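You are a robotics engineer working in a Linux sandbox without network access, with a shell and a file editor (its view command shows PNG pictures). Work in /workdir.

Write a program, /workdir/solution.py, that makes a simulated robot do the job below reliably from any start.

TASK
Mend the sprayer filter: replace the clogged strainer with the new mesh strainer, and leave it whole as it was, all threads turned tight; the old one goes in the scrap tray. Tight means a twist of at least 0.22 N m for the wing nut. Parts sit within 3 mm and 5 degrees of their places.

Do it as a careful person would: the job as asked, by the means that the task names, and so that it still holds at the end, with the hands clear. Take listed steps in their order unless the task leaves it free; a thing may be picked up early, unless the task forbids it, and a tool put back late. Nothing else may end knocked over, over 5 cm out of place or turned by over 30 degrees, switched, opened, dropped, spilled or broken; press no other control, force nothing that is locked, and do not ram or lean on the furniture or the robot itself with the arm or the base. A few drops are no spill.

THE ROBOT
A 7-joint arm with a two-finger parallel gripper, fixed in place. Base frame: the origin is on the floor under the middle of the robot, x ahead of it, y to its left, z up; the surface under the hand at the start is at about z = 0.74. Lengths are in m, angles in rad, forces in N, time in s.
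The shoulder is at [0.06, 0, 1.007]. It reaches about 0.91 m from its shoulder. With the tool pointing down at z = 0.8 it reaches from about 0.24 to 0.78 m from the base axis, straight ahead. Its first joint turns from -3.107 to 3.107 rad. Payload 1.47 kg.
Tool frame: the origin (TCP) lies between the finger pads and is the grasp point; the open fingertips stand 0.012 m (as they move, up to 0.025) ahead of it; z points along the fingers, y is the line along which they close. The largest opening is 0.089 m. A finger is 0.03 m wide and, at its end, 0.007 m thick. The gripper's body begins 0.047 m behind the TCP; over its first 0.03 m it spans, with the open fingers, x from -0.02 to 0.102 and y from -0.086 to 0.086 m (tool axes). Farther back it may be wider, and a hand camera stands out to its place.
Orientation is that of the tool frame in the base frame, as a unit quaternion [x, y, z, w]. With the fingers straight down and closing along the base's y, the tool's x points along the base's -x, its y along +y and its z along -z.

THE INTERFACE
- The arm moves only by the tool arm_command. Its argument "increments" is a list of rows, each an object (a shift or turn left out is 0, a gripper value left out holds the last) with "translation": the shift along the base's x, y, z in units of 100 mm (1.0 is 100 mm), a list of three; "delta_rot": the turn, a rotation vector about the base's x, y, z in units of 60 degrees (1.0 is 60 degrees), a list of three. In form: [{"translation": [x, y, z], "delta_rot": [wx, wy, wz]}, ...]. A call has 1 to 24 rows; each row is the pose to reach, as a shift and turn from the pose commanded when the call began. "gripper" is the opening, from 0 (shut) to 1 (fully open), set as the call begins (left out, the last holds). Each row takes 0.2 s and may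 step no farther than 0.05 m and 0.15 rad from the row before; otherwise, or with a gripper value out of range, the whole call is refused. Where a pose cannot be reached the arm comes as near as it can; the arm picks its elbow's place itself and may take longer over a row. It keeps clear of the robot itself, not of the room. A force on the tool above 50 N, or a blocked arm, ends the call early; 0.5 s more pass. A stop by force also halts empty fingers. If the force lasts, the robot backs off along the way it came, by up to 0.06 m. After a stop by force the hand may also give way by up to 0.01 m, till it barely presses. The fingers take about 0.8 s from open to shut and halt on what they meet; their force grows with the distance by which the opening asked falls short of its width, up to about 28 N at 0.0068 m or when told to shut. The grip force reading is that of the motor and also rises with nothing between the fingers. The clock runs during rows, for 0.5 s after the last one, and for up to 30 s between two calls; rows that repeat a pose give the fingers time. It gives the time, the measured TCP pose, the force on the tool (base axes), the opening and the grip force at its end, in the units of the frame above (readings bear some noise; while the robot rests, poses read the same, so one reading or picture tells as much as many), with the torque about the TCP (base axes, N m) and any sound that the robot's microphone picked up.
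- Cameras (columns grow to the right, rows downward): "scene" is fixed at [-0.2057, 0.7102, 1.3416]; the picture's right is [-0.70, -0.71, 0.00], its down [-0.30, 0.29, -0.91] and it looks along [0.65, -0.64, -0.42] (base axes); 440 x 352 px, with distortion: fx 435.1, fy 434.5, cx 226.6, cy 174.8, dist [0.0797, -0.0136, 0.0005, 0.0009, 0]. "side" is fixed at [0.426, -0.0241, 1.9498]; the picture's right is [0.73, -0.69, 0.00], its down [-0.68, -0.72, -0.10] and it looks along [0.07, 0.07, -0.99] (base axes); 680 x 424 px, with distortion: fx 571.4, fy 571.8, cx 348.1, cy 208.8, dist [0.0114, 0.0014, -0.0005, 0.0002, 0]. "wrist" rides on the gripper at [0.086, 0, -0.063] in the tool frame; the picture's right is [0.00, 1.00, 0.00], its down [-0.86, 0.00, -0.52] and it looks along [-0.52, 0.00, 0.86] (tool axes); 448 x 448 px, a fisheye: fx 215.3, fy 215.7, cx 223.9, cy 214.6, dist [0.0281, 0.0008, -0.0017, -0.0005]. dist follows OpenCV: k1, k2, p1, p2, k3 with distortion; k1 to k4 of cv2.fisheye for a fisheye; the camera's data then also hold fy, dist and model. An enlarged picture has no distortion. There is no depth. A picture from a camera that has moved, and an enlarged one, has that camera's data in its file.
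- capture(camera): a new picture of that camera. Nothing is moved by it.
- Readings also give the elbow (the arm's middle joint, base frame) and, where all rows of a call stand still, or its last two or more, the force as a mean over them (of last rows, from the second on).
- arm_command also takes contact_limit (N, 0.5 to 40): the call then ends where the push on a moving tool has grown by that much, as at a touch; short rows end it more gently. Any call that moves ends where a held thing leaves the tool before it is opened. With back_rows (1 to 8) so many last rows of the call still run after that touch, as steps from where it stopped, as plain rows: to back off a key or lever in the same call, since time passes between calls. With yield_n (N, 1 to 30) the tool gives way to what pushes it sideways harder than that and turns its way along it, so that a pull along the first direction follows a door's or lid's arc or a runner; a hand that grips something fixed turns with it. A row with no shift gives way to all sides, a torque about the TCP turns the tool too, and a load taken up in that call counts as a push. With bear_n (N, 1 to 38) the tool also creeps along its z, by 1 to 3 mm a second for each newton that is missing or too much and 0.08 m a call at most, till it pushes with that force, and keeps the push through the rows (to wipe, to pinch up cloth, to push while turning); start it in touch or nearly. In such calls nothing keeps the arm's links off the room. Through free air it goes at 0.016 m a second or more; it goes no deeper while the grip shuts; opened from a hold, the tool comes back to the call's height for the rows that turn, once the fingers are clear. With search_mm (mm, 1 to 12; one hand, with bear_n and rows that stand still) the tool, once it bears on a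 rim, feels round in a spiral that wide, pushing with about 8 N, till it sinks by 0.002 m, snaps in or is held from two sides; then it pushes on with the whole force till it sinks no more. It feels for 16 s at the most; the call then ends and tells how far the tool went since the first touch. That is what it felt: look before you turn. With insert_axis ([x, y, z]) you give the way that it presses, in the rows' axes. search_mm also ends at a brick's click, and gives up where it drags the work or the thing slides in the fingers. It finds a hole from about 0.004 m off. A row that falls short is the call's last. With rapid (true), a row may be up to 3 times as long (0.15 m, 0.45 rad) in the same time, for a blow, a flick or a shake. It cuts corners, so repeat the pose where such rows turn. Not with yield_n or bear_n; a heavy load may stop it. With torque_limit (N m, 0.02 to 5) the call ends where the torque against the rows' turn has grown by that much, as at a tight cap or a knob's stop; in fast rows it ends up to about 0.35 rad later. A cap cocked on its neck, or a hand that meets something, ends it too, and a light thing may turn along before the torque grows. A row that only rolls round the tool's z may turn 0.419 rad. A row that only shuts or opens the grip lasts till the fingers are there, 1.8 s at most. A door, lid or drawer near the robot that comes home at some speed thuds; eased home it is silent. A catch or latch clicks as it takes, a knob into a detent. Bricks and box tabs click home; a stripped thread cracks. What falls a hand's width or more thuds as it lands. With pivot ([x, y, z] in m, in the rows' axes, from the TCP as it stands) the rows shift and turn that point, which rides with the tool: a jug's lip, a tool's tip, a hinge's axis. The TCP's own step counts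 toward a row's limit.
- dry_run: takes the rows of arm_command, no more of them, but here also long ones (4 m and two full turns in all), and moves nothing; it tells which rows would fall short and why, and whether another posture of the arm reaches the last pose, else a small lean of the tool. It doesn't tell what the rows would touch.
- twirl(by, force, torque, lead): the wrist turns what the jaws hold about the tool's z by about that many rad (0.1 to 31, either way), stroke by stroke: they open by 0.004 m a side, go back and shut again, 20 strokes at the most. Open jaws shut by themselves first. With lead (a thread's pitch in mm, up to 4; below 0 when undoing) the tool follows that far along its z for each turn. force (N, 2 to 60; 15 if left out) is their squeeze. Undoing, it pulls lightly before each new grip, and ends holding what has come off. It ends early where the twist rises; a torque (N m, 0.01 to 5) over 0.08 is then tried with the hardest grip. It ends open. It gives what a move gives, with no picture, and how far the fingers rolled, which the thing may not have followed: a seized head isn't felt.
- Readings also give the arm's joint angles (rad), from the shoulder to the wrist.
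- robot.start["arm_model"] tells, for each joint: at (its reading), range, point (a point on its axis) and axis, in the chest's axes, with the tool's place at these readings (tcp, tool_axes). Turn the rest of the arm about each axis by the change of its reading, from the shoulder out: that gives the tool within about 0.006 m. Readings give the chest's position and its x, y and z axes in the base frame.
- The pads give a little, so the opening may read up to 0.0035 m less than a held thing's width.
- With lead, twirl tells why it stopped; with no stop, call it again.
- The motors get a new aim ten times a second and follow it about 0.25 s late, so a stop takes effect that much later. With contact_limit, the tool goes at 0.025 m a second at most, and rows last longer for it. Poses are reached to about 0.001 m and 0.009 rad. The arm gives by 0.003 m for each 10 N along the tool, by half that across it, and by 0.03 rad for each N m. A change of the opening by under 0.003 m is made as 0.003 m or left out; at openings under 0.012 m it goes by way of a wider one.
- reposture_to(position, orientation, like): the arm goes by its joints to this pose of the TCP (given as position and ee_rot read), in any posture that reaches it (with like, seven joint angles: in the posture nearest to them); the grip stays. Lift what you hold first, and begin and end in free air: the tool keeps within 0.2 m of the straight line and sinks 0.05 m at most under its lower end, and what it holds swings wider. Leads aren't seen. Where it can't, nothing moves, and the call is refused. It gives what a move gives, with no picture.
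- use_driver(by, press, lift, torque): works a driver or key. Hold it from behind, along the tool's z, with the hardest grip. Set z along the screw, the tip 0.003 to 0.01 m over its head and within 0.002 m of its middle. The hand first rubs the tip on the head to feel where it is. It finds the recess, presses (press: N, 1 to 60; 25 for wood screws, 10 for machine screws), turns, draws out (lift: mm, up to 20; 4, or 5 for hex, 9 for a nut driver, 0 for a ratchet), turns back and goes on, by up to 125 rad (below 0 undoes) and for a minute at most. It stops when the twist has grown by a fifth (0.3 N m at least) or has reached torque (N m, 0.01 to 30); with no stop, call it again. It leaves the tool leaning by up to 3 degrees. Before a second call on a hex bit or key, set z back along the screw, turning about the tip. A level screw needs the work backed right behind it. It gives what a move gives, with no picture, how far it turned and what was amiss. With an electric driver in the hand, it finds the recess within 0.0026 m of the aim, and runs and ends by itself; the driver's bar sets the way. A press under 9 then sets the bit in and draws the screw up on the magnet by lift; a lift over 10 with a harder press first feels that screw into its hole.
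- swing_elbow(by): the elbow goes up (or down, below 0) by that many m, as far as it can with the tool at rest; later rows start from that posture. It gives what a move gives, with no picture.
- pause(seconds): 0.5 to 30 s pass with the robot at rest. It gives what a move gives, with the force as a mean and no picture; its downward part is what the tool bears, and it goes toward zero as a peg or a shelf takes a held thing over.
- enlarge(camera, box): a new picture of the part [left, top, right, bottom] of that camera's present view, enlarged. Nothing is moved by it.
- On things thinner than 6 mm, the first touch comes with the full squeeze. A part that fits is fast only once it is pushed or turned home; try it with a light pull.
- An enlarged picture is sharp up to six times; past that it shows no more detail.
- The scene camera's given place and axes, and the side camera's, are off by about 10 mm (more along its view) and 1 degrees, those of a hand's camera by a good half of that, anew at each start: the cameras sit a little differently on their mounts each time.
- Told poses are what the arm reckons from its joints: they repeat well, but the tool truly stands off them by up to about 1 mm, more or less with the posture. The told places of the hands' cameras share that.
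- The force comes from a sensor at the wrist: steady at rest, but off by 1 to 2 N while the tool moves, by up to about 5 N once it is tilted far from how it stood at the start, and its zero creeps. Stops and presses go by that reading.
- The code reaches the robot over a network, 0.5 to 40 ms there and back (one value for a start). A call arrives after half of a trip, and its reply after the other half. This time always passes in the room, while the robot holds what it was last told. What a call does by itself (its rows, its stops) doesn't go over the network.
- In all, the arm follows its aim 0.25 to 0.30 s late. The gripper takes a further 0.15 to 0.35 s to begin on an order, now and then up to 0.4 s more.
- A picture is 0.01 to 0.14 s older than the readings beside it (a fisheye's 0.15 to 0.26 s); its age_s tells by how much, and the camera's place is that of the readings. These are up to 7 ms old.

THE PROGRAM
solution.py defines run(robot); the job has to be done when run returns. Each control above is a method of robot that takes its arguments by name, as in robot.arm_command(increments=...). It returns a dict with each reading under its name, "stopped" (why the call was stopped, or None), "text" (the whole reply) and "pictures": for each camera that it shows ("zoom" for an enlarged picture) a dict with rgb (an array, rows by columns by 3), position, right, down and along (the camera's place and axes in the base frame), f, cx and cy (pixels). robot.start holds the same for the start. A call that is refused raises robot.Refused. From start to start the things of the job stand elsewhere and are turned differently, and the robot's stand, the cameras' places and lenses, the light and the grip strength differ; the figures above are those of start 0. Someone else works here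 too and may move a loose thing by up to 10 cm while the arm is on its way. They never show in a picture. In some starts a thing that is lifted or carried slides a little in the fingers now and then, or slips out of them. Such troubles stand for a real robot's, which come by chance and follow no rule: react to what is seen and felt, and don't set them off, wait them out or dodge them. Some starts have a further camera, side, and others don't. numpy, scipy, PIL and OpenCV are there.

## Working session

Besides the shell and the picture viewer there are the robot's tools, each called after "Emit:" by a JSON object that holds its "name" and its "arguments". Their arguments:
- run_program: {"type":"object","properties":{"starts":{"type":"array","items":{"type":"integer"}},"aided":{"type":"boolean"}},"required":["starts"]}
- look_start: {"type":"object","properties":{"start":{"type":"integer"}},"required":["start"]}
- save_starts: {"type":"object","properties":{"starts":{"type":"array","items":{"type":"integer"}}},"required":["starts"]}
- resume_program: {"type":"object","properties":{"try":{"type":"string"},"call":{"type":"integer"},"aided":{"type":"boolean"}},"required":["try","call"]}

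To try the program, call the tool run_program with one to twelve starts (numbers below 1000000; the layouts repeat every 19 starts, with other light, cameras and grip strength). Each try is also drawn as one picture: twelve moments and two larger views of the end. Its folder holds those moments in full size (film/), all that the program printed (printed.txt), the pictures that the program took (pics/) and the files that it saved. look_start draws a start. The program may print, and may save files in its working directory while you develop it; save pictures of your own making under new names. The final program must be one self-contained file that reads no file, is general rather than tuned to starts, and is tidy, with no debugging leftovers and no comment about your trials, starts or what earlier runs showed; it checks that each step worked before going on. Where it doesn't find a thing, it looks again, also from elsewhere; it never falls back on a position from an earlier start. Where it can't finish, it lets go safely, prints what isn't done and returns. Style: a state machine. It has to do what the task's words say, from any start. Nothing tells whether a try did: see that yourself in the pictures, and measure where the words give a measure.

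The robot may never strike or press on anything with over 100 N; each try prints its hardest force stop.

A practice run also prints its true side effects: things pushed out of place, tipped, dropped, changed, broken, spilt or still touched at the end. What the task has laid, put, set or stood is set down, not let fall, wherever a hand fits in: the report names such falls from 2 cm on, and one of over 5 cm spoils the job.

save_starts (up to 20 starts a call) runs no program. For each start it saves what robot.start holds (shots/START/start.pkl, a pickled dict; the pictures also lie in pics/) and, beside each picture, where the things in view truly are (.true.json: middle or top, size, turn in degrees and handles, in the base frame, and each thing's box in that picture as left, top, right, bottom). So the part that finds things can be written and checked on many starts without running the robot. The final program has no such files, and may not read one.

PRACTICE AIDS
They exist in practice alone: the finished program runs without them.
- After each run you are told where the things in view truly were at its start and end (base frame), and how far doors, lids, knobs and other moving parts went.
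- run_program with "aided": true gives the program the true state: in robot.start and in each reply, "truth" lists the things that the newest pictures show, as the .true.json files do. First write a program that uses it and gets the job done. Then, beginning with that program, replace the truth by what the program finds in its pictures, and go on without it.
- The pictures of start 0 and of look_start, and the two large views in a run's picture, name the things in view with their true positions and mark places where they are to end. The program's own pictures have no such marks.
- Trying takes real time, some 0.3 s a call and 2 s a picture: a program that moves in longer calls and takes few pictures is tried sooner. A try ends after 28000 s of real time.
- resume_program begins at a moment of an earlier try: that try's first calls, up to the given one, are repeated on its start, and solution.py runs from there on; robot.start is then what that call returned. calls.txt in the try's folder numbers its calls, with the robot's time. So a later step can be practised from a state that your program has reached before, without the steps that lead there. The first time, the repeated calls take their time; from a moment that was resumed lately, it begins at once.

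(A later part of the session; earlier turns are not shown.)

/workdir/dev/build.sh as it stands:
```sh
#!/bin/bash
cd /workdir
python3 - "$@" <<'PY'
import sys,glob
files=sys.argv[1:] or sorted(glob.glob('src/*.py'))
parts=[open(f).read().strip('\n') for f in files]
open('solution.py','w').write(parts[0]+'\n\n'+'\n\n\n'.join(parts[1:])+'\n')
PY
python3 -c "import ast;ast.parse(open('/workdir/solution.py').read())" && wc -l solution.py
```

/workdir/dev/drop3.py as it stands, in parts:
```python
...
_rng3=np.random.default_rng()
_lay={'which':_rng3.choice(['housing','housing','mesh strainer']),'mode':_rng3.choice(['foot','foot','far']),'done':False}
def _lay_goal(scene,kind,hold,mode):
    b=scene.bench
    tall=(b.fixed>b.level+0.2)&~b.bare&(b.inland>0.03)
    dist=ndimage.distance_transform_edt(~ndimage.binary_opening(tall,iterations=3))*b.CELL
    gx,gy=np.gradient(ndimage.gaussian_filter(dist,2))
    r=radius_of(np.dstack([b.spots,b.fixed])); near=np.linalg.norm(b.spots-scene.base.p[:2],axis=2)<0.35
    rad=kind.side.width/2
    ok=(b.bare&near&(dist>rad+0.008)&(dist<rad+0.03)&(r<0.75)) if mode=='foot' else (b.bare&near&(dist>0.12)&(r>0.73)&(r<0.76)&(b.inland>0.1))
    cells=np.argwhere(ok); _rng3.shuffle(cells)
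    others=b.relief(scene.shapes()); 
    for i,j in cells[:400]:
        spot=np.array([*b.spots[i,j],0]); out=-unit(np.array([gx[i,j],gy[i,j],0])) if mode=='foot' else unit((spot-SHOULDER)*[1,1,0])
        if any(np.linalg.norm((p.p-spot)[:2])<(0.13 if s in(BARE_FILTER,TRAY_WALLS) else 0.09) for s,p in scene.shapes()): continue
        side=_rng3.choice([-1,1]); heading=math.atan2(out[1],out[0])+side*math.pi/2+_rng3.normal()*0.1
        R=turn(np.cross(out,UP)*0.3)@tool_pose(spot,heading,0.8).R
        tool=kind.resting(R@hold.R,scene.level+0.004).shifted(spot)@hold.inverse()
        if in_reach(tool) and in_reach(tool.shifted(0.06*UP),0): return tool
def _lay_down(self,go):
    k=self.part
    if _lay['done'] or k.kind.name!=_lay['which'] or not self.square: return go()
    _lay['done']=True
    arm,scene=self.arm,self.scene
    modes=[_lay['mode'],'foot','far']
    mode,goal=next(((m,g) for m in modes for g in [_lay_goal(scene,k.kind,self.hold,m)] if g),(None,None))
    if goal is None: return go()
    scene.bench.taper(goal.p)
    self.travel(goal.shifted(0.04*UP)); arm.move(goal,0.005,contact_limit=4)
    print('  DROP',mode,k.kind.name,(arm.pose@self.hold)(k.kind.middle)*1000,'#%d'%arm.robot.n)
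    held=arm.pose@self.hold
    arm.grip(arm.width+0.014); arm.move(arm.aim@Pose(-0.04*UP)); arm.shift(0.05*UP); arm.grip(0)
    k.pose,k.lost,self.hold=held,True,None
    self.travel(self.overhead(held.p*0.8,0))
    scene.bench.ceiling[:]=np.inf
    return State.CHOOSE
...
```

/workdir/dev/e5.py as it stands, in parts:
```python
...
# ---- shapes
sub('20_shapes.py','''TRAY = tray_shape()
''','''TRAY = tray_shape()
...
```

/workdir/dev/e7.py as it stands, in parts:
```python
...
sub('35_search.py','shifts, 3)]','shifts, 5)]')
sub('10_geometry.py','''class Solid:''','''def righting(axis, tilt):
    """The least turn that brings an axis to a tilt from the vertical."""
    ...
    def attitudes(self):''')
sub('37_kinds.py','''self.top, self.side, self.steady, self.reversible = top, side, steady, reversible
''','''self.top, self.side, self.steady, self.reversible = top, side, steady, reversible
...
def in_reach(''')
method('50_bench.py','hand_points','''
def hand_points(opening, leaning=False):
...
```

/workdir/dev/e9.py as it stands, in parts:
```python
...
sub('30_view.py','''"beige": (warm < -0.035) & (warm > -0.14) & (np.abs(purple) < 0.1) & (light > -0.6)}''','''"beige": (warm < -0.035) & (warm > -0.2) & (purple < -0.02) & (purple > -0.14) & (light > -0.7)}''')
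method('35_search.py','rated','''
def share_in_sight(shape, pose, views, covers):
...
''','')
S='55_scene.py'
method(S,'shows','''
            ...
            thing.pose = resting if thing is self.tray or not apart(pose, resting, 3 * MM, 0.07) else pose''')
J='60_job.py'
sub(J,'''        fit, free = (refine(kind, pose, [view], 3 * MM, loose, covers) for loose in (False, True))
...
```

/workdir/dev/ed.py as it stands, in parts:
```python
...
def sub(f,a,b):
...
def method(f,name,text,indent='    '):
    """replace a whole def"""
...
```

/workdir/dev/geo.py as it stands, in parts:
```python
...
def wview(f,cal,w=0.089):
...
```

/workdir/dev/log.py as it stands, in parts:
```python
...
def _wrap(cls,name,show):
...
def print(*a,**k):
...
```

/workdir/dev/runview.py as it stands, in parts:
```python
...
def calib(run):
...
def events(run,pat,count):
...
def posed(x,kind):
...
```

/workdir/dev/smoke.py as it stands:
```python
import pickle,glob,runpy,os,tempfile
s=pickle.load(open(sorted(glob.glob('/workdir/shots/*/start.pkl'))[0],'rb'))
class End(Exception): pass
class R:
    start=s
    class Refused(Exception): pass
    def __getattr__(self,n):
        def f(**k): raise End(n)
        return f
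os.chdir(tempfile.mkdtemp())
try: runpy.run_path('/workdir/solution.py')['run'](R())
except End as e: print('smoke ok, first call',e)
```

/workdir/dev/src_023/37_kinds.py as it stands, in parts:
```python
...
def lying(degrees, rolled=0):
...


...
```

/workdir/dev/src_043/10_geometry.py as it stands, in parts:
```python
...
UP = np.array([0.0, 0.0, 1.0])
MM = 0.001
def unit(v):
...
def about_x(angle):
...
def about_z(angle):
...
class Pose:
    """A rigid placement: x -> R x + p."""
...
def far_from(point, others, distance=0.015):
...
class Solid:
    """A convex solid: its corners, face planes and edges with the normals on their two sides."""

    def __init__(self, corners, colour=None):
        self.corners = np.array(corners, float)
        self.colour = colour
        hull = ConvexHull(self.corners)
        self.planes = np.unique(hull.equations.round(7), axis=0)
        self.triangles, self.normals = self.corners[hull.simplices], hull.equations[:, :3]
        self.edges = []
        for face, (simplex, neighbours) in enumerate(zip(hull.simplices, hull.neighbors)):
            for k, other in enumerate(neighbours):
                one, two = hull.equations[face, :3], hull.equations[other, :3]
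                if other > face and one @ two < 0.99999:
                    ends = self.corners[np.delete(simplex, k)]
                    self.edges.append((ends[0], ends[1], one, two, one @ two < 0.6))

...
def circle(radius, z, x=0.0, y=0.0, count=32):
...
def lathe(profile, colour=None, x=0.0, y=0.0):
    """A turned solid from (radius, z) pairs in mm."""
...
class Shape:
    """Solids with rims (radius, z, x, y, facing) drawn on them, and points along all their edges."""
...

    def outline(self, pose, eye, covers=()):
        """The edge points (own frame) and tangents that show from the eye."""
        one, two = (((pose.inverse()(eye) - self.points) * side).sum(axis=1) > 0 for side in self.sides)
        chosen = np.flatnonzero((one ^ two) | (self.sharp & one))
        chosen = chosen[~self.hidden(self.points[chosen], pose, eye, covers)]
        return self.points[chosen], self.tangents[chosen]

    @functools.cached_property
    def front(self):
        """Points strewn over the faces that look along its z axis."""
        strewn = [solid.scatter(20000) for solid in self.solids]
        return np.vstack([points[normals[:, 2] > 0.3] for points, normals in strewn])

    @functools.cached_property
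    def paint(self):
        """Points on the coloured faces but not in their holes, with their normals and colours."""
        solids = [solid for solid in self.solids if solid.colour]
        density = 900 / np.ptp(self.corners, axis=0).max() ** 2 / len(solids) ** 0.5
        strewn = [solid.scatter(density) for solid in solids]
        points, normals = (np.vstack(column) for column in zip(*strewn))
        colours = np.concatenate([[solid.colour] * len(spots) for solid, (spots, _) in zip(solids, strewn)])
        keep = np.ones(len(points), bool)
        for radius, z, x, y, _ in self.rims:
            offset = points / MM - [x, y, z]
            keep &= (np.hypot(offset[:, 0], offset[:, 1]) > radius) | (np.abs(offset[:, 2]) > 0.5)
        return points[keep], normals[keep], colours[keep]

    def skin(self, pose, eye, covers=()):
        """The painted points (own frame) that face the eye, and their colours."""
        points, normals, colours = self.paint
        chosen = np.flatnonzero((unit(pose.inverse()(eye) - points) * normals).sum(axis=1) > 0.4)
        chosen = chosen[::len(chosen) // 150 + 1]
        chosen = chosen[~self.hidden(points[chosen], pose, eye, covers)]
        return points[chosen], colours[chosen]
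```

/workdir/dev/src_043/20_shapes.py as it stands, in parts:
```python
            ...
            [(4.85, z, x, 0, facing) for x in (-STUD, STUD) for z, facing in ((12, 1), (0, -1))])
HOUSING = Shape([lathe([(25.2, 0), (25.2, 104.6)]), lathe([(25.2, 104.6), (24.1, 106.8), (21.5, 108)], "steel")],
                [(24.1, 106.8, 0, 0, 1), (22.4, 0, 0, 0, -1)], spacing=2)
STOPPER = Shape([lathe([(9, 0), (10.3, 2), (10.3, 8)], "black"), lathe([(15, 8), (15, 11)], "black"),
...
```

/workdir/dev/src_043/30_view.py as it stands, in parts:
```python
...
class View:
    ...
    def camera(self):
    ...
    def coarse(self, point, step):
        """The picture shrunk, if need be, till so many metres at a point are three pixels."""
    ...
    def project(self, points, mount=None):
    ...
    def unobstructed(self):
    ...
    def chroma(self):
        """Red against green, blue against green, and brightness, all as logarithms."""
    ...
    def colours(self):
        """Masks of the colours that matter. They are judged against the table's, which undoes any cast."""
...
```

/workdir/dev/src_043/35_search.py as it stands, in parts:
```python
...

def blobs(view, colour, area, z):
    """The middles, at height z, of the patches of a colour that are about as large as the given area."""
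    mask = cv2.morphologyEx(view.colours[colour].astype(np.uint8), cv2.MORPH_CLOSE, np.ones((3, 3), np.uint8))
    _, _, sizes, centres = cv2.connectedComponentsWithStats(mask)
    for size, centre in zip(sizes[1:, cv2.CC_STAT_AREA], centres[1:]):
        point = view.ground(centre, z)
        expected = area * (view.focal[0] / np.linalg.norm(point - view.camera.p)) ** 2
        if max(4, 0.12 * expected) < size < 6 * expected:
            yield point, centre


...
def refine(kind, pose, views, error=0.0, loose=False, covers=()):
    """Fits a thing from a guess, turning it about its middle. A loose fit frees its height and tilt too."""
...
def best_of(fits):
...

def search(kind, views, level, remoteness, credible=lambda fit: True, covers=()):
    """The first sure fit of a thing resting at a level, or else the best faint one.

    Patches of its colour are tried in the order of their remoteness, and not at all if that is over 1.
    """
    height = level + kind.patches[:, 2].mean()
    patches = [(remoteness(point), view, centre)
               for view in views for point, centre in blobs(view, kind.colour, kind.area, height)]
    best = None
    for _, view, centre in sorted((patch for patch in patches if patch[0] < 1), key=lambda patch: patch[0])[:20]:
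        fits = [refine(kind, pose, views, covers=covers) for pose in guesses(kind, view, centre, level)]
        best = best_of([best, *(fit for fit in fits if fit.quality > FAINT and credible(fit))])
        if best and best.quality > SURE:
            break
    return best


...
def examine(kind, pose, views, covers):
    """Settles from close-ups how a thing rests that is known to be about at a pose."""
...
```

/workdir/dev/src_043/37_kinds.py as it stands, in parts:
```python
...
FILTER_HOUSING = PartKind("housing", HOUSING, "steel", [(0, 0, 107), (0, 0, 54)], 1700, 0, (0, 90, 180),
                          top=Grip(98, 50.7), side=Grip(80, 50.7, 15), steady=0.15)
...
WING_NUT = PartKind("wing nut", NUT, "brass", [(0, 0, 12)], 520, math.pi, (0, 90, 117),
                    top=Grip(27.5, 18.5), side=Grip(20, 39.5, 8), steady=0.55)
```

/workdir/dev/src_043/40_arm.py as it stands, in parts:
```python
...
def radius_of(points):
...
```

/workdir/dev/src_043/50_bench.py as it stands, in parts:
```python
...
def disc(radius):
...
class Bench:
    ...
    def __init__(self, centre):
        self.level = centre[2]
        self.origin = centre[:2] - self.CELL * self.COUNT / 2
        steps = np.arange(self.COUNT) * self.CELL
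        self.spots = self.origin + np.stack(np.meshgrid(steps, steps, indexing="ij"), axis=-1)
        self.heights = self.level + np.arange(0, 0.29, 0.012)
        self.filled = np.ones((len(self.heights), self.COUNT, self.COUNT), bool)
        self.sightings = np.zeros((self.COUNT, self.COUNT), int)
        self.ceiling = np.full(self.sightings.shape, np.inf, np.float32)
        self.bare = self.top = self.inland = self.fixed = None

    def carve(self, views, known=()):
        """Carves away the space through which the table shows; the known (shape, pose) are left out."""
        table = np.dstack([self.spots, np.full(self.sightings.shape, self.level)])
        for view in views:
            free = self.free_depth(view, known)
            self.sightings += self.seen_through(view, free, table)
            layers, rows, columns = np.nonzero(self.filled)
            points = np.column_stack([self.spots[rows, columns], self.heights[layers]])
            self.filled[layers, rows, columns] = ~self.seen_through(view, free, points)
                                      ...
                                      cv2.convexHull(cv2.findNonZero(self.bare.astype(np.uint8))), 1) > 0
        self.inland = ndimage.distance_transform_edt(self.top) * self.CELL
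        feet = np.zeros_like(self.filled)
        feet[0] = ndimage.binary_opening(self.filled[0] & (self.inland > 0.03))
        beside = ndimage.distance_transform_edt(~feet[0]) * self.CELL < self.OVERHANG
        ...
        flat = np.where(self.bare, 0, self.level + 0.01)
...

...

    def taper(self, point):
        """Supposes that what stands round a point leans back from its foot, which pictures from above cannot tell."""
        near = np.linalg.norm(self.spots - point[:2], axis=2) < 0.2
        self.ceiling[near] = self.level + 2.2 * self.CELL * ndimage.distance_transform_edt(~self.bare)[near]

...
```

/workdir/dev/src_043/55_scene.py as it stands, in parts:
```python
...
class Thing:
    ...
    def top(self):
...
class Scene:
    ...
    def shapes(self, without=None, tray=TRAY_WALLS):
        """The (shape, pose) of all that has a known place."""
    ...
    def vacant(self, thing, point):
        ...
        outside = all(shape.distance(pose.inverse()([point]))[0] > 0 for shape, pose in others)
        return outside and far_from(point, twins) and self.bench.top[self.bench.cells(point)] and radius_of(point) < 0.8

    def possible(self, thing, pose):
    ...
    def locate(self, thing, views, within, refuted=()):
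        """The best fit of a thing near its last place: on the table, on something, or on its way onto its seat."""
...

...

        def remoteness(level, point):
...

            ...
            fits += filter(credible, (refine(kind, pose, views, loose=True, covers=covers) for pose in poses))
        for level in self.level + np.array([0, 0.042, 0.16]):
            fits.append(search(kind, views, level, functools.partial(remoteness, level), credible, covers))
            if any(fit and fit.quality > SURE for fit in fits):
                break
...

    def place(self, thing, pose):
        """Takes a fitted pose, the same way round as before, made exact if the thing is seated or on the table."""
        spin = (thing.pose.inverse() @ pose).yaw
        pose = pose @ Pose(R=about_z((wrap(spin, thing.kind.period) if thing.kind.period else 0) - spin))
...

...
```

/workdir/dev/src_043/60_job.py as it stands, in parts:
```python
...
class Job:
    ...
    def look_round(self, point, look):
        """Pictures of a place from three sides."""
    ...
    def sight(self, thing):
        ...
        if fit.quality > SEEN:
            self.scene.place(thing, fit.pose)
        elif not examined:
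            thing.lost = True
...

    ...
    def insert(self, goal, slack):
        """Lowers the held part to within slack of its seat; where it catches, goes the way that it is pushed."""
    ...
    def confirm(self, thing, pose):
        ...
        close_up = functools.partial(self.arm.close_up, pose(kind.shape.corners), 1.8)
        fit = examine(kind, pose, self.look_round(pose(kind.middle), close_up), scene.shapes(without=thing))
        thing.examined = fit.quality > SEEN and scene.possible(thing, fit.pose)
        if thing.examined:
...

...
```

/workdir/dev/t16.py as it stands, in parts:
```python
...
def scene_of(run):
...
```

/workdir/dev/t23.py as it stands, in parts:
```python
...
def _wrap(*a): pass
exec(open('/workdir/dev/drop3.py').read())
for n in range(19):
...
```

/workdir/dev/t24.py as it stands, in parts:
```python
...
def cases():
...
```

```bash
cd /workdir; cat > /tmp/e.py <<'EOF'
exec(open('/workdir/dev/ed.py').read())
sub('10_geometry.py','''    """A convex solid: its corners, face planes and edges with the normals on their two sides."""
''','''    """A convex solid: its corners, face planes and edges with the normals on their two sides.

    A shiny one has a pair of colours, for standing and for lying.
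    """
''')
sub('10_geometry.py','self.colour = colour\n','self.colours = colour if isinstance(colour, tuple) else (colour, colour)\n')
sub('10_geometry.py','''    @functools.cached_property
    def paint(self):''','''    @functools.cache
    def paint(self, lying):''')
sub('10_geometry.py','if solid.colour]','if solid.colours[lying]]')
sub('10_geometry.py','[[solid.colour] * len(spots)','[[solid.colours[lying]] * len(spots)')
sub('10_geometry.py','= self.paint\n','= self.paint(bool(abs(pose.R[2, 2]) < 0.5))\n')
sub('20_shapes.py','''HOUSING = Shape([lathe([(25.2, 0), (25.2, 104.6)]), lathe([(25.2, 104.6), (24.1, 106.8), (21.5, 108)], "steel")],
                [(24.1, 106.8, 0, 0, 1), (22.4, 0, 0, 0, -1)], spacing=2)''',
'''HOUSING = Shape([lathe([(22.4, -0.05), (22.4, 0)], ("black", None)), lathe([(25.2, 0), (25.2, 104.6)], (None, "steel")),
                 lathe([(25.2, 104.6), (24.1, 106.8), (21.5, 108)], ("steel", None))],
                [(24.1, 106.8, 0, 0, 1)], spacing=2)''')
sub('35_search.py','''def blobs(view, colour, area, z):
    """The middles, at height z, of the patches of a colour that are about as large as the given area."""
    mask = cv2.morphologyEx(view.colours[colour].astype(np.uint8), cv2.MORPH_CLOSE, np.ones((3, 3), np.uint8))
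''','''def blobs(view, mask, area, z):
    """The middles, at height z, of the patches in a mask that are about as large as the given area."""
    mask = cv2.morphologyEx(mask.astype(np.uint8), cv2.MORPH_CLOSE, np.ones((3, 3), np.uint8))
''')
sub('35_search.py','''def search(kind, views, level, remoteness, credible=lambda fit: True, covers=()):
    """The first sure fit of a thing resting at a level, or else the best faint one.

    Patches of its colour are tried in the order of their remoteness, and not at all if that is over 1.
    """
    height = level + kind.patches[:, 2].mean()
    patches = [(remoteness(point), view, centre)
               for view in views for point, centre in blobs(view, kind.colour, kind.area, height)]
''','''def search(kind, views, level, remoteness, credible=lambda fit: True, covers=(), field=None):
    """The first sure fit of a thing resting at a level, or else the best faint one.

    Patches of its colour are tried in the order of their remoteness, and not at all if that is over 1.
    field tells which pixels of a view may belong to a patch.
    """
    height = level + kind.patches[:, 2].mean()
    masks = [view.colours[kind.colour] & (field(view) if field else True) for view in views]
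    patches = [(remoteness(point), view, centre)
               for view, mask in zip(views, masks) for point, centre in blobs(view, mask, kind.area, height)]
''')
sub('37_kinds.py','''steady=0.55)''','''steady=0.55)


def right_way_round(pose, views):
    """A lying housing's pose or its reversal. Its closed end mirrors the table, and its bore does not."""
    poses, votes = (pose, pose @ FILTER_HOUSING.reversal), [0.0, 0.0]
    for number, end in enumerate(poses):
        spots = end(np.vstack([circle(radius, FILTER_HOUSING.height / MM) for radius in (6, 11, 16)]))
        for view in views:
            cells = view.cells(view.project(spots))
            facing = unit(view.camera.p - spots.mean(axis=0)) @ end.R[:, 2]
            if facing > 0.1:
                votes[number] += facing * (view.colours["wood"][cells] - 0.3 * view.unobstructed[cells]).mean()
    return poses[np.argmax(votes)]''')
sub('50_bench.py','''    def taper(self, point):''','''    def before_bare(self, view):
        """Which pixels of a view have a part of the table behind them that was seen bare."""
        mask = np.zeros(view.rgb.shape[:2], np.uint8)
        mask[view.cells(view.project(np.insert(self.spots[self.bare], 2, self.level, axis=1)))] = 1
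        return cv2.morphologyEx(mask, cv2.MORPH_CLOSE, disc(4)) > 0

    def taper(self, point):''')
sub('50_bench.py','''2.2 * self.CELL * ndimage.distance_transform_edt(~self.bare)[near]''','''2.2 * self.off_bare[near]''')
sub('50_bench.py','''        self.inland = ndimage.distance_transform_edt(self.top) * self.CELL
''','''        self.inland = ndimage.distance_transform_edt(self.top) * self.CELL
        self.off_bare = ndimage.distance_transform_edt(~self.bare) * self.CELL
''')
sub('50_bench.py','self.bare = self.top = self.inland = self.fixed = None','self.bare = self.top = self.inland = self.off_bare = self.fixed = None')
sub('55_scene.py','''        return outside and far_from(point, twins) and self.bench.top[self.bench.cells(point)] and radius_of(point) < 0.8
''','''        cell = self.bench.cells(point)
        on_table = self.bench.top[cell] and self.bench.off_bare[cell] < 0.05
        return outside and on_table and far_from(point, twins) and radius_of(point) < 0.82
''')
sub('55_scene.py','''        for level in self.level + np.array([0, 0.042, 0.16]):
            fits.append(search(kind, views, level, functools.partial(remoteness, level), credible, covers))
''','''        for rise, field in ((0, self.bench.before_bare), (0, None), (0.042, None), (0.16, None)):
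            level = self.level + rise
            fits.append(search(kind, views, level, functools.partial(remoteness, level), credible, covers, field))
''')
sub('55_scene.py','''    def place(self, thing, pose):
        """Takes a fitted pose, the same way round as before, made exact if the thing is seated or on the table."""
''','''    def place(self, thing, pose, views):
        """Takes a pose fitted in close-ups, turned as before, and exact if the thing is seated or on the table."""
        if thing.kind is FILTER_HOUSING and abs(pose.R[2, 2]) < 0.5:
            pose = right_way_round(pose, views)
''')
sub('60_job.py','self.scene.place(thing, fit.pose)','self.scene.place(thing, fit.pose, [view])')
sub('60_job.py','''        fit = examine(kind, pose, self.look_round(pose(kind.middle), close_up), scene.shapes(without=thing))
''','''        views = self.look_round(pose(kind.middle), close_up)
        fit = examine(kind, pose, views, scene.shapes(without=thing))
''')
sub('60_job.py','scene.place(thing, fit.pose)\n        return thing.examined','scene.place(thing, fit.pose, views)\n        return thing.examined')
EOF
python3 /tmp/e.py && awk 'length>120' src/*.py; grep -n "blobs(" src/*.py dev/log.py
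cat > dev/t25.py <<'EOF'
exec(open('/workdir/dev/t24.py').read().split("if __name__")[0])
K=FILTER_HOUSING
for n,(run,x,fs,w,cal) in enumerate(cases()):
    if n in (1,2,3,7,9,10,6): continue
    views=[wview(f,cal,w) for f in fs]; pose=posed(x,K); out=''
    if n>=19: pose.p[2]=0.7404
    a=examine(K,pose,views,[])
    vs=[v.coarse(pose(K.middle),K.size/45) for v in views]
    b=refine(K,a.pose@K.reversal,vs,4*MM,True)
    S=lambda p:'same' if p.R[:,2]@pose.R[:,2]>0 else 'FLIP'
    out+=' | %s q %.2f/%.2f sup %.2f/%.2f'%(S(a.pose),a.quality,b.quality,a.support,b.support)
    if 1<pose.tilt<2: out+=' rule '+S(right_way_round(pose,views))+' '+S(right_way_round(pose@K.reversal,views))
    print(n,run,'tilt %.0f'%math.degrees(pose.tilt),out)
n=0
for run in ['026_start101','030_start121','030_start124','040_start166','043_start16','043_start2','043_start12']:
    cal,base=calib(run)
    for x,fs,w in events(run,r'SIGHT housing loose.* t(8|9)\d\.',1):
        v=wview(fs[0],cal,w); v3=[float(t) for t in re.findall(r'-?\d+\.\d*',x)]
        cands=[Pose(np.array(v3[:3])/1000,about_z(math.radians(v3[3])+k*math.pi/2)@about_x(math.pi/2)) for k in range(4)]
        f=best_of(refine(K,p,[v],3*MM) for p in cands); pose=f.pose
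        g=refine(K,pose@K.reversal,[v],3*MM)
        S=lambda p:'same' if p.R[:,2]@pose.R[:,2]>0 else 'FLIP'
        print('sight',n,run,'q %.2f/%.2f'%(f.quality,g.quality),'rule',S(right_way_round(pose,[v])),S(right_way_round(pose@K.reversal,[v]))); n+=1
EOF
python3 dev/t25.py
```

```text
src/35_search.py:56:def blobs(view, mask, area, z):
src/35_search.py:159:               for view, mask in zip(views, masks) for point, centre in blobs(view, mask, kind.area, height)]
0 024_start11 tilt 0  | same q 0.68/0.17 sup 0.68/0.67
4 026_start101 tilt 90  | same q 0.66/0.62 sup 0.66/0.62 rule same same
5 026_start101 tilt 90  | same q 0.55/0.52 sup 0.55/0.52 rule same FLIP
8 027_start8 tilt 0  | same q 0.63/0.17 sup 0.63/0.66
11 028_start2 tilt 0  | same q 0.60/0.14 sup 0.60/0.60
12 030_start121 tilt 90  | same q 0.48/0.45 sup 0.48/0.45 rule same FLIP
13 030_start121 tilt 91  | same q 0.49/0.49 sup 0.49/0.49 rule same FLIP
14 030_start124 tilt 90  | same q 0.51/0.45 sup 0.51/0.45 rule same FLIP
15 035_start130 tilt 1  | same q 0.50/0.10 sup 0.50/0.45
16 040_start166 tilt 89  | same q 0.50/0.50 sup 0.50/0.50 rule same FLIP
17 043_start16 tilt 90  | same q 0.62/0.58 sup 0.62/0.58 rule same same
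18 043_start2 tilt 88  | same q 0.49/0.47 sup 0.49/0.47 rule FLIP FLIP
19 043_start2 tilt 0  | FLIP q 0.56/0.46 sup 0.56/0.60
20 043_start2 tilt 0  | FLIP q 0.55/0.45 sup 0.55/0.59
21 043_start2 tilt 0  | FLIP q 0.57/0.45 sup 0.57/0.61
22 043_start2 tilt 0  | FLIP q 0.55/0.48 sup 0.55/0.58
23 043_start2 tilt 0  | FLIP q 0.55/0.46 sup 0.55/0.58
24 043_start2 tilt 0  | FLIP q 0.55/0.50 sup 0.55/0.58
sight 0 026_start101 q 0.49/0.63 rule same FLIP
sight 1 026_start101 q 0.31/0.38 rule same same
sight 2 026_start101 q 0.40/0.46 rule same same
sight 3 030_start121 q 0.60/0.39 rule same same
sight 4 030_start121 q 0.42/0.42 rule same same
sight 5 030_start121 q 0.39/0.41 rule same same
sight 6 030_start124 q 0.38/0.39 rule FLIP FLIP
sight 7 040_start166 q 0.51/0.46 rule same same
sight 8 040_start166 q 0.41/0.43 rule same same
sight 9 043_start16 q 0.71/0.59 rule same same
sight 10 043_start16 q 0.44/0.41 rule same same
sight 11 043_start2 q 0.35/0.55 rule FLIP FLIP
sight 12 043_start2 q 0.53/0.72 rule FLIP FLIP
sight 13 043_start12 q 0.60/0.57 rule same same
sight 14 043_start12 q 0.42/0.42 rule same same
```

```bash
cd /workdir; cat > dev/t27.py <<'EOF'
exec(open('/workdir/dev/t24.py').read().split("if __name__")[0])
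K=FILTER_HOUSING
np.set_printoptions(precision=2)
def rep(run,v,pose):
    def warm(p):
        r,b,l=(v.chroma[v.cells(v.project(p))]-v.calibration.wood).T; return (r-b)/2
    body=warm(pose(np.outer(np.linspace(0.02,0.09,20),UP))+0.025*unit(UP+unit(v.camera.p-pose.p)))
    for name,z,n in (('closed',108,1),('bore',0,-1)):
        cos=unit(v.camera.p-pose(UP*z*MM))@pose.R[:,2]*n
        if cos<0.1: continue
        e=warm(pose(np.vstack([circle(r,z,count=16) for r in (6,11,16)])))
        print('%-13s %-6s cos %.2f'%(run,name,cos),'end',np.percentile(e,[10,50,90]),'body %.2f'%np.median(body),'ratio %.2f'%(np.median(e)/np.median(body)))
for run in ['026_start101','030_start121','030_start124','040_start166','043_start16','043_start2','043_start12']:
    cal,base=calib(run)
    for x,fs,w in events(run,r'SIGHT housing loose.* t(8|9)\d\.',1):
        v=wview(fs[0],cal,w); v3=[float(t) for t in re.findall(r'-?\d+\.\d*',x)]
        cands=[Pose(np.array(v3[:3])/1000,about_z(math.radians(v3[3])+k*math.pi/2)@about_x(math.pi/2)) for k in range(4)]
        pose=best_of(refine(K,p,[v],3*MM) for p in cands).pose
        rep(run,v,pose@K.reversal if run=='043_start2' else pose)
    for x,fs,w in events(run,r'EXAMINE housing .* t(8|9)\d\..* q 0\.[5-9]',3):
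        pose=posed(x,K)
        for f in fs: rep(run,wview(f,cal,w),pose@K.reversal if run=='043_start2' else pose)
EOF
python3 dev/t27.py | sort -k2,2 -k4,4
```

```text
043_start2    bore   cos 0.14 end [-0.15 -0.13 -0.1 ] body -0.17 ratio 0.77
043_start2    closed cos 0.32 end [-0.    0.01  0.03] body -0.17 ratio -0.07
043_start2    closed cos 0.79 end [0.03 0.05 0.08] body -0.16 ratio -0.32
043_start16   bore   cos 0.25 end [-0.21 -0.2  -0.17] body -0.19 ratio 1.04
043_start16   closed cos 0.11 end [-0.06 -0.04 -0.04] body -0.20 ratio 0.22
043_start16   closed cos 0.13 end [-0.09 -0.09 -0.08] body -0.21 ratio 0.42
043_start12   closed cos 0.16 end [-0.05 -0.03 -0.01] body -0.18 ratio 0.15
043_start12   closed cos 0.22 end [-0.04 -0.03 -0.  ] body -0.18 ratio 0.14
026_start101  bore   cos 0.19 end [-0.21 -0.18 -0.1 ] body -0.21 ratio 0.84
030_start121  bore   cos 0.22 end [-0.2  -0.18 -0.15] body -0.18 ratio 1.05
040_start166  closed cos 0.12 end [0.   0.02 0.03] body -0.18 ratio -0.13
026_start101  closed cos 0.15 end [-0.02  0.01  0.04] body -0.19 ratio -0.07
026_start101  closed cos 0.15 end [-0.02  0.02  0.03] body -0.19 ratio -0.09
030_start121  closed cos 0.16 end [-0.01  0.02  0.04] body -0.19 ratio -0.09
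030_start121  closed cos 0.16 end [-0.01  0.02  0.04] body -0.19 ratio -0.10
030_start124  closed cos 0.16 end [-0.11 -0.1  -0.09] body -0.21 ratio 0.47
040_start166  closed cos 0.45 end [0.01 0.02 0.04] body -0.18 ratio -0.12
```

```bash
cd /workdir; cat > /tmp/e.py <<'EOF'
exec(open('/workdir/dev/ed.py').read())
method('37_kinds.py','right_way_round','''
def right_way_round(pose, views):
    """A lying housing's pose or its reversal. Its closed end mirrors the table's warm colour, and its bore is grey."""
    poses, votes = (pose, pose @ FILTER_HOUSING.reversal), [0.0, 0.0]
    for number, end in enumerate(poses):
        spots = end(np.vstack([circle(radius, FILTER_HOUSING.height / MM) for radius in (6, 11, 16)]))
        for view in views:
            cells = view.cells(view.project(spots))
            red, blue, _ = (view.chroma[cells] - view.calibration.wood).T
            facing = unit(view.camera.p - spots.mean(axis=0)) @ end.R[:, 2]
            if facing > 0.1 and view.unobstructed[cells].all():
                votes[number] += facing * (np.median(red - blue) + 0.24)
    return poses[np.argmax(votes)]
''',indent='')
EOF
python3 /tmp/e.py; tail -16 src/37_kinds.py; python3 dev/t25.py | grep rule
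cat > dev/t28.py <<'EOF'
exec(open('/workdir/dev/t16.py').read().split("if __name__")[0])
np.set_printoptions(precision=0,suppress=True)
for run in sys.argv[1:]:
    sc,cal=scene_of(run)
    for x,fs,w in list(events(run,r'LOCATE (housing|mesh strainer) lost',3))[:1]:
        h=sc.stack[3] if 'housing' in x else sc.new
        for p in sc.stack[:3]: p.pose=None; p.seated=False
        true=np.array([float(t) for t in re.findall(r'-?\d+\.',x.split('TRUE')[1])[:3]])/1000
        h.pose=Pose(true+[0.02,0.02,0]); h.lost=True; h.seated=False
        views=[wview(f,cal,w) for f in fs]; sc.bench.carve(views); t=time.time()
        f=sc.locate(h,views,0.45)
        print(run,'true',true*1000,'r %.2f'%radius_of(true),'offbare %.3f'%sc.bench.off_bare[sc.bench.cells(true)],f and (f.pose(h.kind.middle)*1000,round(f.quality,2)),'%.0fs'%(time.time()-t),flush=True)
EOF
python3 dev/t28.py 043_start0 043_start13 043_start6 043_start15 043_start7 043_start9 043_start2 043_start12 043_start16
```

```text
WING_NUT = PartKind("wing nut", NUT, "brass", [(0, 0, 12)], 520, math.pi, (0, 90, 117),
                    top=Grip(27.5, 18.5), side=Grip(20, 39.5, 8), steady=0.55)


def right_way_round(pose, views):
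    """A lying housing's pose or its reversal. Its closed end mirrors the table's warm colour, and its bore is grey."""
    poses, votes = (pose, pose @ FILTER_HOUSING.reversal), [0.0, 0.0]
    for number, end in enumerate(poses):
        spots = end(np.vstack([circle(radius, FILTER_HOUSING.height / MM) for radius in (6, 11, 16)]))
        for view in views:
            cells = view.cells(view.project(spots))
            red, blue, _ = (view.chroma[cells] - view.calibration.wood).T
            facing = unit(view.camera.p - spots.mean(axis=0)) @ end.R[:, 2]
            if facing > 0.1 and view.unobstructed[cells].all():
                votes[number] += facing * (np.median(red - blue) + 0.24)
    return poses[np.argmax(votes)]
4 026_start101 tilt 90  | same q 0.66/0.62 sup 0.66/0.62 rule same same
5 026_start101 tilt 90  | same q 0.55/0.52 sup 0.55/0.52 rule same FLIP
12 030_start121 tilt 90  | same q 0.48/0.45 sup 0.48/0.45 rule same FLIP
13 030_start121 tilt 91  | same q 0.49/0.49 sup 0.49/0.49 rule same FLIP
14 030_start124 tilt 90  | same q 0.51/0.45 sup 0.51/0.45 rule same FLIP
16 040_start166 tilt 89  | same q 0.50/0.50 sup 0.50/0.50 rule same FLIP
17 043_start16 tilt 90  | same q 0.62/0.58 sup 0.62/0.58 rule same same
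18 043_start2 tilt 88  | same q 0.49/0.47 sup 0.49/0.47 rule FLIP FLIP
sight 0 026_start101 q 0.49/0.63 rule same FLIP
sight 1 026_start101 q 0.31/0.38 rule same same
sight 2 026_start101 q 0.40/0.46 rule same same
sight 3 030_start121 q 0.60/0.39 rule same same
sight 4 030_start121 q 0.42/0.42 rule same same
sight 5 030_start121 q 0.39/0.41 rule same same
sight 6 030_start124 q 0.38/0.39 rule same same
sight 7 040_start166 q 0.51/0.46 rule same same
sight 8 040_start166 q 0.41/0.43 rule same same
sight 9 043_start16 q 0.71/0.59 rule same same
sight 10 043_start16 q 0.44/0.41 rule same same
sight 11 043_start2 q 0.35/0.55 rule FLIP FLIP
sight 12 043_start2 q 0.53/0.72 rule FLIP FLIP
sight 13 043_start12 q 0.60/0.57 rule same same
sight 14 043_start12 q 0.42/0.42 rule same same
043_start0 true [ 561. -111.  766.] r 0.51 offbare 0.000 (array([ 561., -110.,  765.]), 0.65) 1s
043_start13 true [659. 387. 766.] r 0.71 offbare 0.000 (array([660., 388., 765.]), 0.59) 2s
043_start6 true [590. 551. 766.] r 0.76 offbare 0.000 (array([594., 552., 765.]), 0.65) 1s
043_start15 true [ 693. -155.  766.] r 0.65 offbare 0.000 (array([ 712., -159.,  765.]), 0.66) 1s
043_start7 true [861. 240. 766.] r 0.84 offbare 0.000 (array([535., 143., 836.]), 0.41) 9s
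043_start9 true [755. 420. 754.] r 0.81 offbare 0.000 (array([750., 415., 754.]), 0.76) 1s
043_start2 true [834. -39. 766.] r 0.77 offbare 0.000 (array([836., -38., 766.]), 0.61) 1s
043_start12 true [319. 714. 766.] r 0.76 offbare 0.000 (array([319., 715., 764.]), 0.67) 1s
043_start16 true [605. 398. 766.] r 0.67 offbare 0.000 (array([604., 402., 765.]), 0.71) 1s
```

```bash
cd /workdir; python3 - <<'EOF'
s=open('dev/drop3.py').read()
s=s.replace("'mode':_rng3.choice(['foot','foot','far'])","'mode':_rng3.choice(['foot','foot','open'])")
s=s.replace("else (b.bare&near&(dist>0.12)&(r>0.73)&(r<0.76)&(b.inland>0.1))","else (b.bare&near&(dist>0.12)&(r>0.45)&(r<0.6)&(b.inland>0.15))")
s=s.replace("modes=[_lay['mode'],'foot','far']","modes=[_lay['mode'],'foot','open']")
s=s.replace("    held=arm.pose@self.hold\n","    held=arm.pose@self.hold\n    if mode=='open' and k.kind.name=='housing': _lay['wrong']=held.R[:,2]\n")
s+='''
_rwr=right_way_round
def right_way_round(pose,views):
    p=_rwr(pose,views)
    if p is not pose: print('  DROP flipped by rule')
    if _lay.get('wrong') is not None:
        print('  DROP forced wrong')
        return p@FILTER_HOUSING.reversal if p.R[:,2]@_lay['wrong']>0 else p
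    return p
def _lift(self,go,*a):
    if self.part.kind is FILTER_HOUSING and _lay['done']: _lay['wrong']=None
    return go()
_wrap(Job,'lift',_lift)
'''
s=s.replace("_rng3.choice(['housing','housing','mesh strainer'])","_rng3.choice(['housing']*5+['mesh strainer'])")
open('dev/drop4.py','w').write(s)
EOF
dev/build.sh src/*.py dev/log.py dev/drop4.py && python3 dev/smoke.py
```

```text
2250 solution.py
smoke ok, first call reposture_to
```

Emit:
{"name": "run_program", "arguments": {"starts": [0,2,5,6,7,8,10,13,14,15,17,18], "aided": true}}

```text
start 0: the program ran to its end; ended at 1117 s after 651 calls; force stops 0; side effects: none; picture: runs/044_start0/film.png
truly, at the start (base frame, m): mesh strainer middle [0.397, -0.067, 0.778], turned -146.0 degrees; filter housing middle [0.52, 0.07, 0.84], turned -90.0 degrees; clamp bar middle [0.52, 0.07, 0.9], turned -90.0 degrees; wing nut middle [0.52, 0.118, 0.919], turned -90.0 degrees; wing nut middle [0.52, 0.022, 0.919], turned -90.0 degrees; scrap tray top [0.455, 0.379, 0.744], turned -85.0 degrees
truly, at the end (base frame, m): mesh strainer middle [0.521, 0.07, 0.832], turned 177.0 degrees; filter housing middle [0.52, 0.07, 0.84], turned -90.0 degrees; clamp bar middle [0.52, 0.07, 0.9], turned -90.0 degrees; wing nut middle [0.52, 0.118, 0.919], turned -89.0 degrees; wing nut middle [0.52, 0.022, 0.919], turned -98.0 degrees; clogged strainer middle [0.456, 0.378, 0.782], turned -156.0 degrees; scrap tray top [0.455, 0.379, 0.744], turned -85.0 degrees; scrap tray middle [0.455, 0.379, 0.76], turned -85.0 degrees
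The filter is mended.

start 2: the program ran to its end; ended at 1389 s after 771 calls; force stops 0; side effects: none; picture: runs/044_start2/film.png
truly, at the start (base frame, m): mesh strainer middle [0.458, -0.134, 0.778], turned 65.0 degrees; filter housing middle [0.52, 0.02, 0.84], turned -90.0 degrees; clamp bar middle [0.52, 0.02, 0.9], turned -90.0 degrees; wing nut middle [0.52, 0.068, 0.919], turned -90.0 degrees; wing nut middle [0.52, -0.028, 0.919], turned -90.0 degrees; scrap tray top [0.465, 0.253, 0.744], turned -56.0 degrees
truly, at the end (base frame, m): mesh strainer middle [0.52, 0.019, 0.832], turned -25.0 degrees; filter housing middle [0.52, 0.02, 0.84], turned 78.0 degrees; clamp bar middle [0.521, 0.019, 0.9], turned -90.0 degrees; wing nut middle [0.52, 0.068, 0.919], turned -93.0 degrees; wing nut middle [0.52, -0.028, 0.919], turned 89.0 degrees; clogged strainer middle [0.465, 0.252, 0.782], turned -157.0 degrees; scrap tray top [0.465, 0.253, 0.744], turned -56.0 degrees; scrap tray middle [0.465, 0.253, 0.76], turned -56.0 degrees
The filter is mended.

start 5: the program ran to its end; ended at 1323 s after 801 calls; force stops 0; side effects: none; picture: runs/044_start5/film.png
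truly, at the start (base frame, m): mesh strainer middle [0.432, -0.174, 0.778], turned 53.0 degrees; filter housing middle [0.52, 0.02, 0.84], turned -90.0 degrees; clamp bar middle [0.52, 0.02, 0.9], turned -90.0 degrees; wing nut middle [0.52, 0.068, 0.919], turned -90.0 degrees; wing nut middle [0.52, -0.028, 0.919], turned -90.0 degrees; scrap tray top [0.407, 0.269, 0.744], turned -117.0 degrees; peg block middle [0.51, -0.25, 0.758], turned -82.0 degrees
truly, at the end (base frame, m): mesh strainer middle [0.52, 0.019, 0.832], turned -37.0 degrees; filter housing middle [0.52, 0.019, 0.84], turned -69.0 degrees; clamp bar middle [0.521, 0.019, 0.9], turned -90.0 degrees; wing nut middle [0.52, 0.068, 0.919], turned -47.0 degrees; wing nut middle [0.52, -0.028, 0.918], turned -34.0 degrees; clogged strainer middle [0.407, 0.269, 0.782], turned -151.0 degrees; scrap tray top [0.407, 0.269, 0.744], turned -117.0 degrees; scrap tray middle [0.407, 0.269, 0.76], turned -117.0 degrees
The filter is mended.

start 6: the program ran to its end; ended at 1203 s after 693 calls; force stops 0; side effects: none; picture: runs/044_start6/film.png
truly, at the start (base frame, m): mesh strainer middle [0.285, 0.45, 0.778], turned 75.0 degrees; filter housing middle [0.389, 0.488, 0.84], turned -45.0 degrees; clamp bar middle [0.389, 0.488, 0.9], turned -45.0 degrees; wing nut middle [0.355, 0.522, 0.919], turned -45.0 degrees; wing nut middle [0.423, 0.454, 0.919], turned -45.0 degrees; scrap tray top [0.152, 0.698, 0.744], turned -65.0 degrees
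truly, at the end (base frame, m): mesh strainer middle [0.389, 0.487, 0.832], turned 30.0 degrees; filter housing middle [0.389, 0.489, 0.84], turned -56.0 degrees; clamp bar middle [0.39, 0.488, 0.9], turned -45.0 degrees; wing nut middle [0.355, 0.522, 0.919], turned -71.0 degrees; wing nut middle [0.423, 0.454, 0.919], turned -54.0 degrees; clogged strainer middle [0.152, 0.699, 0.782], turned -97.0 degrees; scrap tray top [0.152, 0.698, 0.744], turned -65.0 degrees; scrap tray middle [0.152, 0.698, 0.76], turned -65.0 degrees
The filter is mended.

start 7: the program ran to its end; ended at 1185 s after 684 calls; force stops 0; side effects: none; picture: runs/044_start7/film.png
truly, at the start (base frame, m): mesh strainer middle [0.587, -0.263, 0.778], turned 5.0 degrees; filter housing middle [0.52, 0.07, 0.84], turned -90.0 degrees; clamp bar middle [0.52, 0.07, 0.9], turned -90.0 degrees; wing nut middle [0.52, 0.118, 0.919], turned -90.0 degrees; wing nut middle [0.52, 0.022, 0.919], turned -90.0 degrees; scrap tray top [0.589, 0.343, 0.744], turned -85.0 degrees; peg block middle [0.51, -0.2, 0.758], turned -82.0 degrees
truly, at the end (base frame, m): mesh strainer middle [0.52, 0.07, 0.832], turned -85.0 degrees; filter housing middle [0.52, 0.07, 0.84], turned -75.0 degrees; clamp bar middle [0.52, 0.07, 0.9], turned -90.0 degrees; wing nut middle [0.52, 0.118, 0.919], turned -86.0 degrees; wing nut middle [0.52, 0.022, 0.919], turned -95.0 degrees; clogged strainer middle [0.589, 0.342, 0.782], turned -150.0 degrees; scrap tray top [0.589, 0.343, 0.744], turned -85.0 degrees; scrap tray middle [0.589, 0.343, 0.76], turned -85.0 degrees
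The filter is mended.

start 8: the program ran to its end; ended at 619 s after 342 calls; force stops 0; side effects: none; picture: runs/044_start8/film.png
truly, at the start (base frame, m): mesh strainer middle [0.459, -0.068, 0.778], turned 145.0 degrees; filter housing middle [0.52, 0.07, 0.84], turned -90.0 degrees; clamp bar middle [0.52, 0.07, 0.9], turned -90.0 degrees; wing nut middle [0.52, 0.118, 0.919], turned -90.0 degrees; wing nut middle [0.52, 0.022, 0.919], turned -90.0 degrees; scrap tray top [0.628, 0.371, 0.744], turned -107.0 degrees
truly, at the end (base frame, m): mesh strainer middle [0.52, 0.07, 0.832], turned 55.0 degrees; strainer stopper middle [0.52, 0.07, 0.875], turned -91.0 degrees; filter housing middle [0.628, -0.266, 0.766], turned 169.0 degrees; clamp bar middle [0.669, 0.166, 0.746], turned -120.0 degrees; wing nut middle [0.489, 0.239, 0.753], turned -87.0 degrees; wing nut middle [0.652, 0.04, 0.753], turned -179.0 degrees; clogged strainer middle [0.627, 0.372, 0.782], turned -149.0 degrees; scrap tray top [0.628, 0.371, 0.744], turned -107.0 degrees; peg block middle [0.51, -0.2, 0.758], turned -82.0 degrees; scrap tray middle [0.628, 0.371, 0.76], turned -107.0 degrees
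Not done, because the hand cannot get at the housing: the housing is not in its place; the clamp bar is not in its place; the wing nut is not in its place; the wing nut is not in its place; the wing nuts are not tightened.

start 10: the program ran to its end; ended at 1297 s after 763 calls; force stops 0; side effects: none; picture: runs/044_start10/film.png
truly, at the start (base frame, m): mesh strainer middle [0.589, 0.367, 0.778], turned 90.0 degrees; filter housing middle [0.46, 0.488, 0.84], turned -45.0 degrees; clamp bar middle [0.46, 0.488, 0.9], turned -45.0 degrees; wing nut middle [0.426, 0.522, 0.919], turned -45.0 degrees; wing nut middle [0.493, 0.454, 0.919], turned -45.0 degrees; scrap tray top [0.261, 0.6, 0.744], turned -67.0 degrees
truly, at the end (base frame, m): mesh strainer middle [0.46, 0.488, 0.832], turned 45.0 degrees; filter housing middle [0.46, 0.488, 0.84], turned 82.0 degrees; clamp bar middle [0.46, 0.488, 0.9], turned -45.0 degrees; wing nut middle [0.426, 0.522, 0.919], turned -42.0 degrees; wing nut middle [0.493, 0.454, 0.919], turned -52.0 degrees; clogged strainer middle [0.26, 0.599, 0.782], turned -124.0 degrees; scrap tray top [0.261, 0.6, 0.744], turned -67.0 degrees; scrap tray middle [0.261, 0.6, 0.76], turned -67.0 degrees
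The filter is mended.

start 13: the program ran to its end; ended at 716 s after 388 calls; force stops 0; side effects: sf hat on the floor; picture: runs/044_start13/film.png
truly, at the start (base frame, m): mesh strainer middle [0.367, 0.39, 0.778], turned 10.0 degrees; filter housing middle [0.354, 0.523, 0.84], turned -45.0 degrees; clamp bar middle [0.354, 0.523, 0.9], turned -45.0 degrees; wing nut middle [0.32, 0.557, 0.919], turned -45.0 degrees; wing nut middle [0.387, 0.489, 0.919], turned -45.0 degrees; scrap tray top [0.121, 0.612, 0.744], turned -18.0 degrees; scrap tray middle [0.121, 0.612, 0.76], turned -18.0 degrees
truly, at the end (base frame, m): mesh strainer middle [0.353, 0.524, 0.832], turned -34.0 degrees; filter housing middle [0.466, 0.373, 0.766], turned 52.0 degrees; clamp bar middle [0.431, 0.241, 0.746], turned -90.0 degrees; wing nut middle [0.214, 0.477, 0.753], turned -81.0 degrees; wing nut middle [0.251, 0.404, 0.753], turned -62.0 degrees; clogged strainer middle [0.122, 0.612, 0.782], turned -89.0 degrees; scrap tray top [0.121, 0.612, 0.744], turned -18.0 degrees; peg block middle [0.54, 0.323, 0.758], turned -38.0 degrees; leaflet middle [0.747, 0.487, 0.873], turned -56.0 degrees
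Not done, because the hand cannot get at the stopper: the stopper is not in its place; the housing is not in its place; the clamp bar is not in its place; the wing nut is not in its place; the wing nut is not in its place; the wing nuts are not tightened.

start 14: the program ran to its end; ended at 1082 s after 644 calls; force stops 0; side effects: none; picture: runs/044_start14/film.png
truly, at the start (base frame, m): mesh strainer middle [0.439, -0.17, 0.778], turned -153.0 degrees; filter housing middle [0.52, 0.07, 0.84], turned -90.0 degrees; clamp bar middle [0.52, 0.07, 0.9], turned -90.0 degrees; wing nut middle [0.52, 0.118, 0.919], turned -90.0 degrees; wing nut middle [0.52, 0.022, 0.919], turned -90.0 degrees; scrap tray top [0.612, 0.338, 0.744], turned -68.0 degrees
truly, at the end (base frame, m): mesh strainer middle [0.52, 0.07, 0.832], turned 117.0 degrees; filter housing middle [0.52, 0.071, 0.84], turned -66.0 degrees; clamp bar middle [0.52, 0.069, 0.9], turned -90.0 degrees; wing nut middle [0.52, 0.118, 0.919], turned -116.0 degrees; wing nut middle [0.52, 0.022, 0.919], turned -99.0 degrees; clogged strainer middle [0.612, 0.337, 0.782], turned -150.0 degrees; scrap tray top [0.612, 0.338, 0.744], turned -68.0 degrees; scrap tray middle [0.612, 0.338, 0.76], turned -68.0 degrees
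The filter is mended.

start 15: the program ran to its end; ended at 1133 s after 670 calls; force stops 0; side effects: none; picture: runs/044_start15/film.png
truly, at the start (base frame, m): mesh strainer middle [0.441, -0.128, 0.778], turned 132.0 degrees; filter housing middle [0.52, 0.12, 0.84], turned -90.0 degrees; clamp bar middle [0.52, 0.12, 0.9], turned -90.0 degrees; wing nut middle [0.52, 0.168, 0.919], turned -90.0 degrees; wing nut middle [0.52, 0.072, 0.919], turned -90.0 degrees; scrap tray top [0.521, 0.44, 0.744], turned -91.0 degrees
truly, at the end (base frame, m): mesh strainer middle [0.52, 0.119, 0.832], turned 42.0 degrees; filter housing middle [0.52, 0.121, 0.84], turned -144.0 degrees; clamp bar middle [0.52, 0.119, 0.9], turned -91.0 degrees; wing nut middle [0.52, 0.168, 0.919], turned -113.0 degrees; wing nut middle [0.52, 0.072, 0.919], turned -161.0 degrees; clogged strainer middle [0.521, 0.439, 0.782], turned -145.0 degrees; scrap tray top [0.521, 0.44, 0.744], turned -91.0 degrees; scrap tray middle [0.521, 0.44, 0.76], turned -91.0 degrees
The filter is mended.

start 17: the program ran to its end; ended at 1123 s after 659 calls; force stops 0; side effects: none; picture: runs/044_start17/film.png
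truly, at the start (base frame, m): mesh strainer middle [0.55, -0.117, 0.778], turned -140.0 degrees; filter housing middle [0.47, 0.02, 0.84], turned -90.0 degrees; clamp bar middle [0.47, 0.02, 0.9], turned -90.0 degrees; wing nut middle [0.47, 0.068, 0.919], turned -90.0 degrees; wing nut middle [0.47, -0.028, 0.919], turned -90.0 degrees; scrap tray top [0.565, 0.264, 0.744], turned -74.0 degrees
truly, at the end (base frame, m): mesh strainer middle [0.47, 0.02, 0.832], turned 130.0 degrees; filter housing middle [0.471, 0.02, 0.84], turned -135.0 degrees; clamp bar middle [0.47, 0.02, 0.9], turned -90.0 degrees; wing nut middle [0.47, 0.068, 0.919], turned -87.0 degrees; wing nut middle [0.47, -0.028, 0.919], turned 89.0 degrees; clogged strainer middle [0.566, 0.264, 0.782], turned -149.0 degrees; scrap tray top [0.565, 0.264, 0.744], turned -74.0 degrees; scrap tray middle [0.565, 0.264, 0.76], turned -74.0 degrees
The filter is mended.

start 18: the program ran to its end; ended at 693 s after 332 calls; force stops 0; side effects: sf bowl on the floor; picture: runs/044_start18/film.png
truly, at the start (base frame, m): mesh strainer middle [0.562, -0.143, 0.778], turned 8.0 degrees; filter housing middle [0.52, 0.02, 0.84], turned -90.0 degrees; clamp bar middle [0.52, 0.02, 0.9], turned -90.0 degrees; wing nut middle [0.52, 0.068, 0.919], turned -90.0 degrees; wing nut middle [0.52, -0.028, 0.919], turned -90.0 degrees; scrap tray top [0.507, 0.348, 0.744], turned -105.0 degrees; peg block middle [0.51, -0.25, 0.758], turned -82.0 degrees
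truly, at the end (base frame, m): mesh strainer middle [0.562, -0.143, 0.778], turned 8.0 degrees; strainer stopper middle [0.52, 0.02, 0.875], turned -90.0 degrees; filter housing middle [0.64, -0.344, 0.026], turned 13.0 degrees; clamp bar middle [0.669, 0.115, 0.746], turned -120.0 degrees; wing nut middle [0.525, 0.188, 0.753], turned -91.0 degrees; wing nut middle [0.4, -0.118, 0.753], turned 2.0 degrees; clogged strainer middle [0.52, 0.02, 0.832], turned -90.0 degrees; scrap tray top [0.507, 0.348, 0.744], turned -105.0 degrees
Not done, because the housing is nowhere to be seen: the clogged strainer is not in the tray; the mesh strainer is not in its place; the housing is not in its place; the clamp bar is not in its place; the wing nut is not in its place; the wing nut is not in its place; the wing nuts are not tightened.
```

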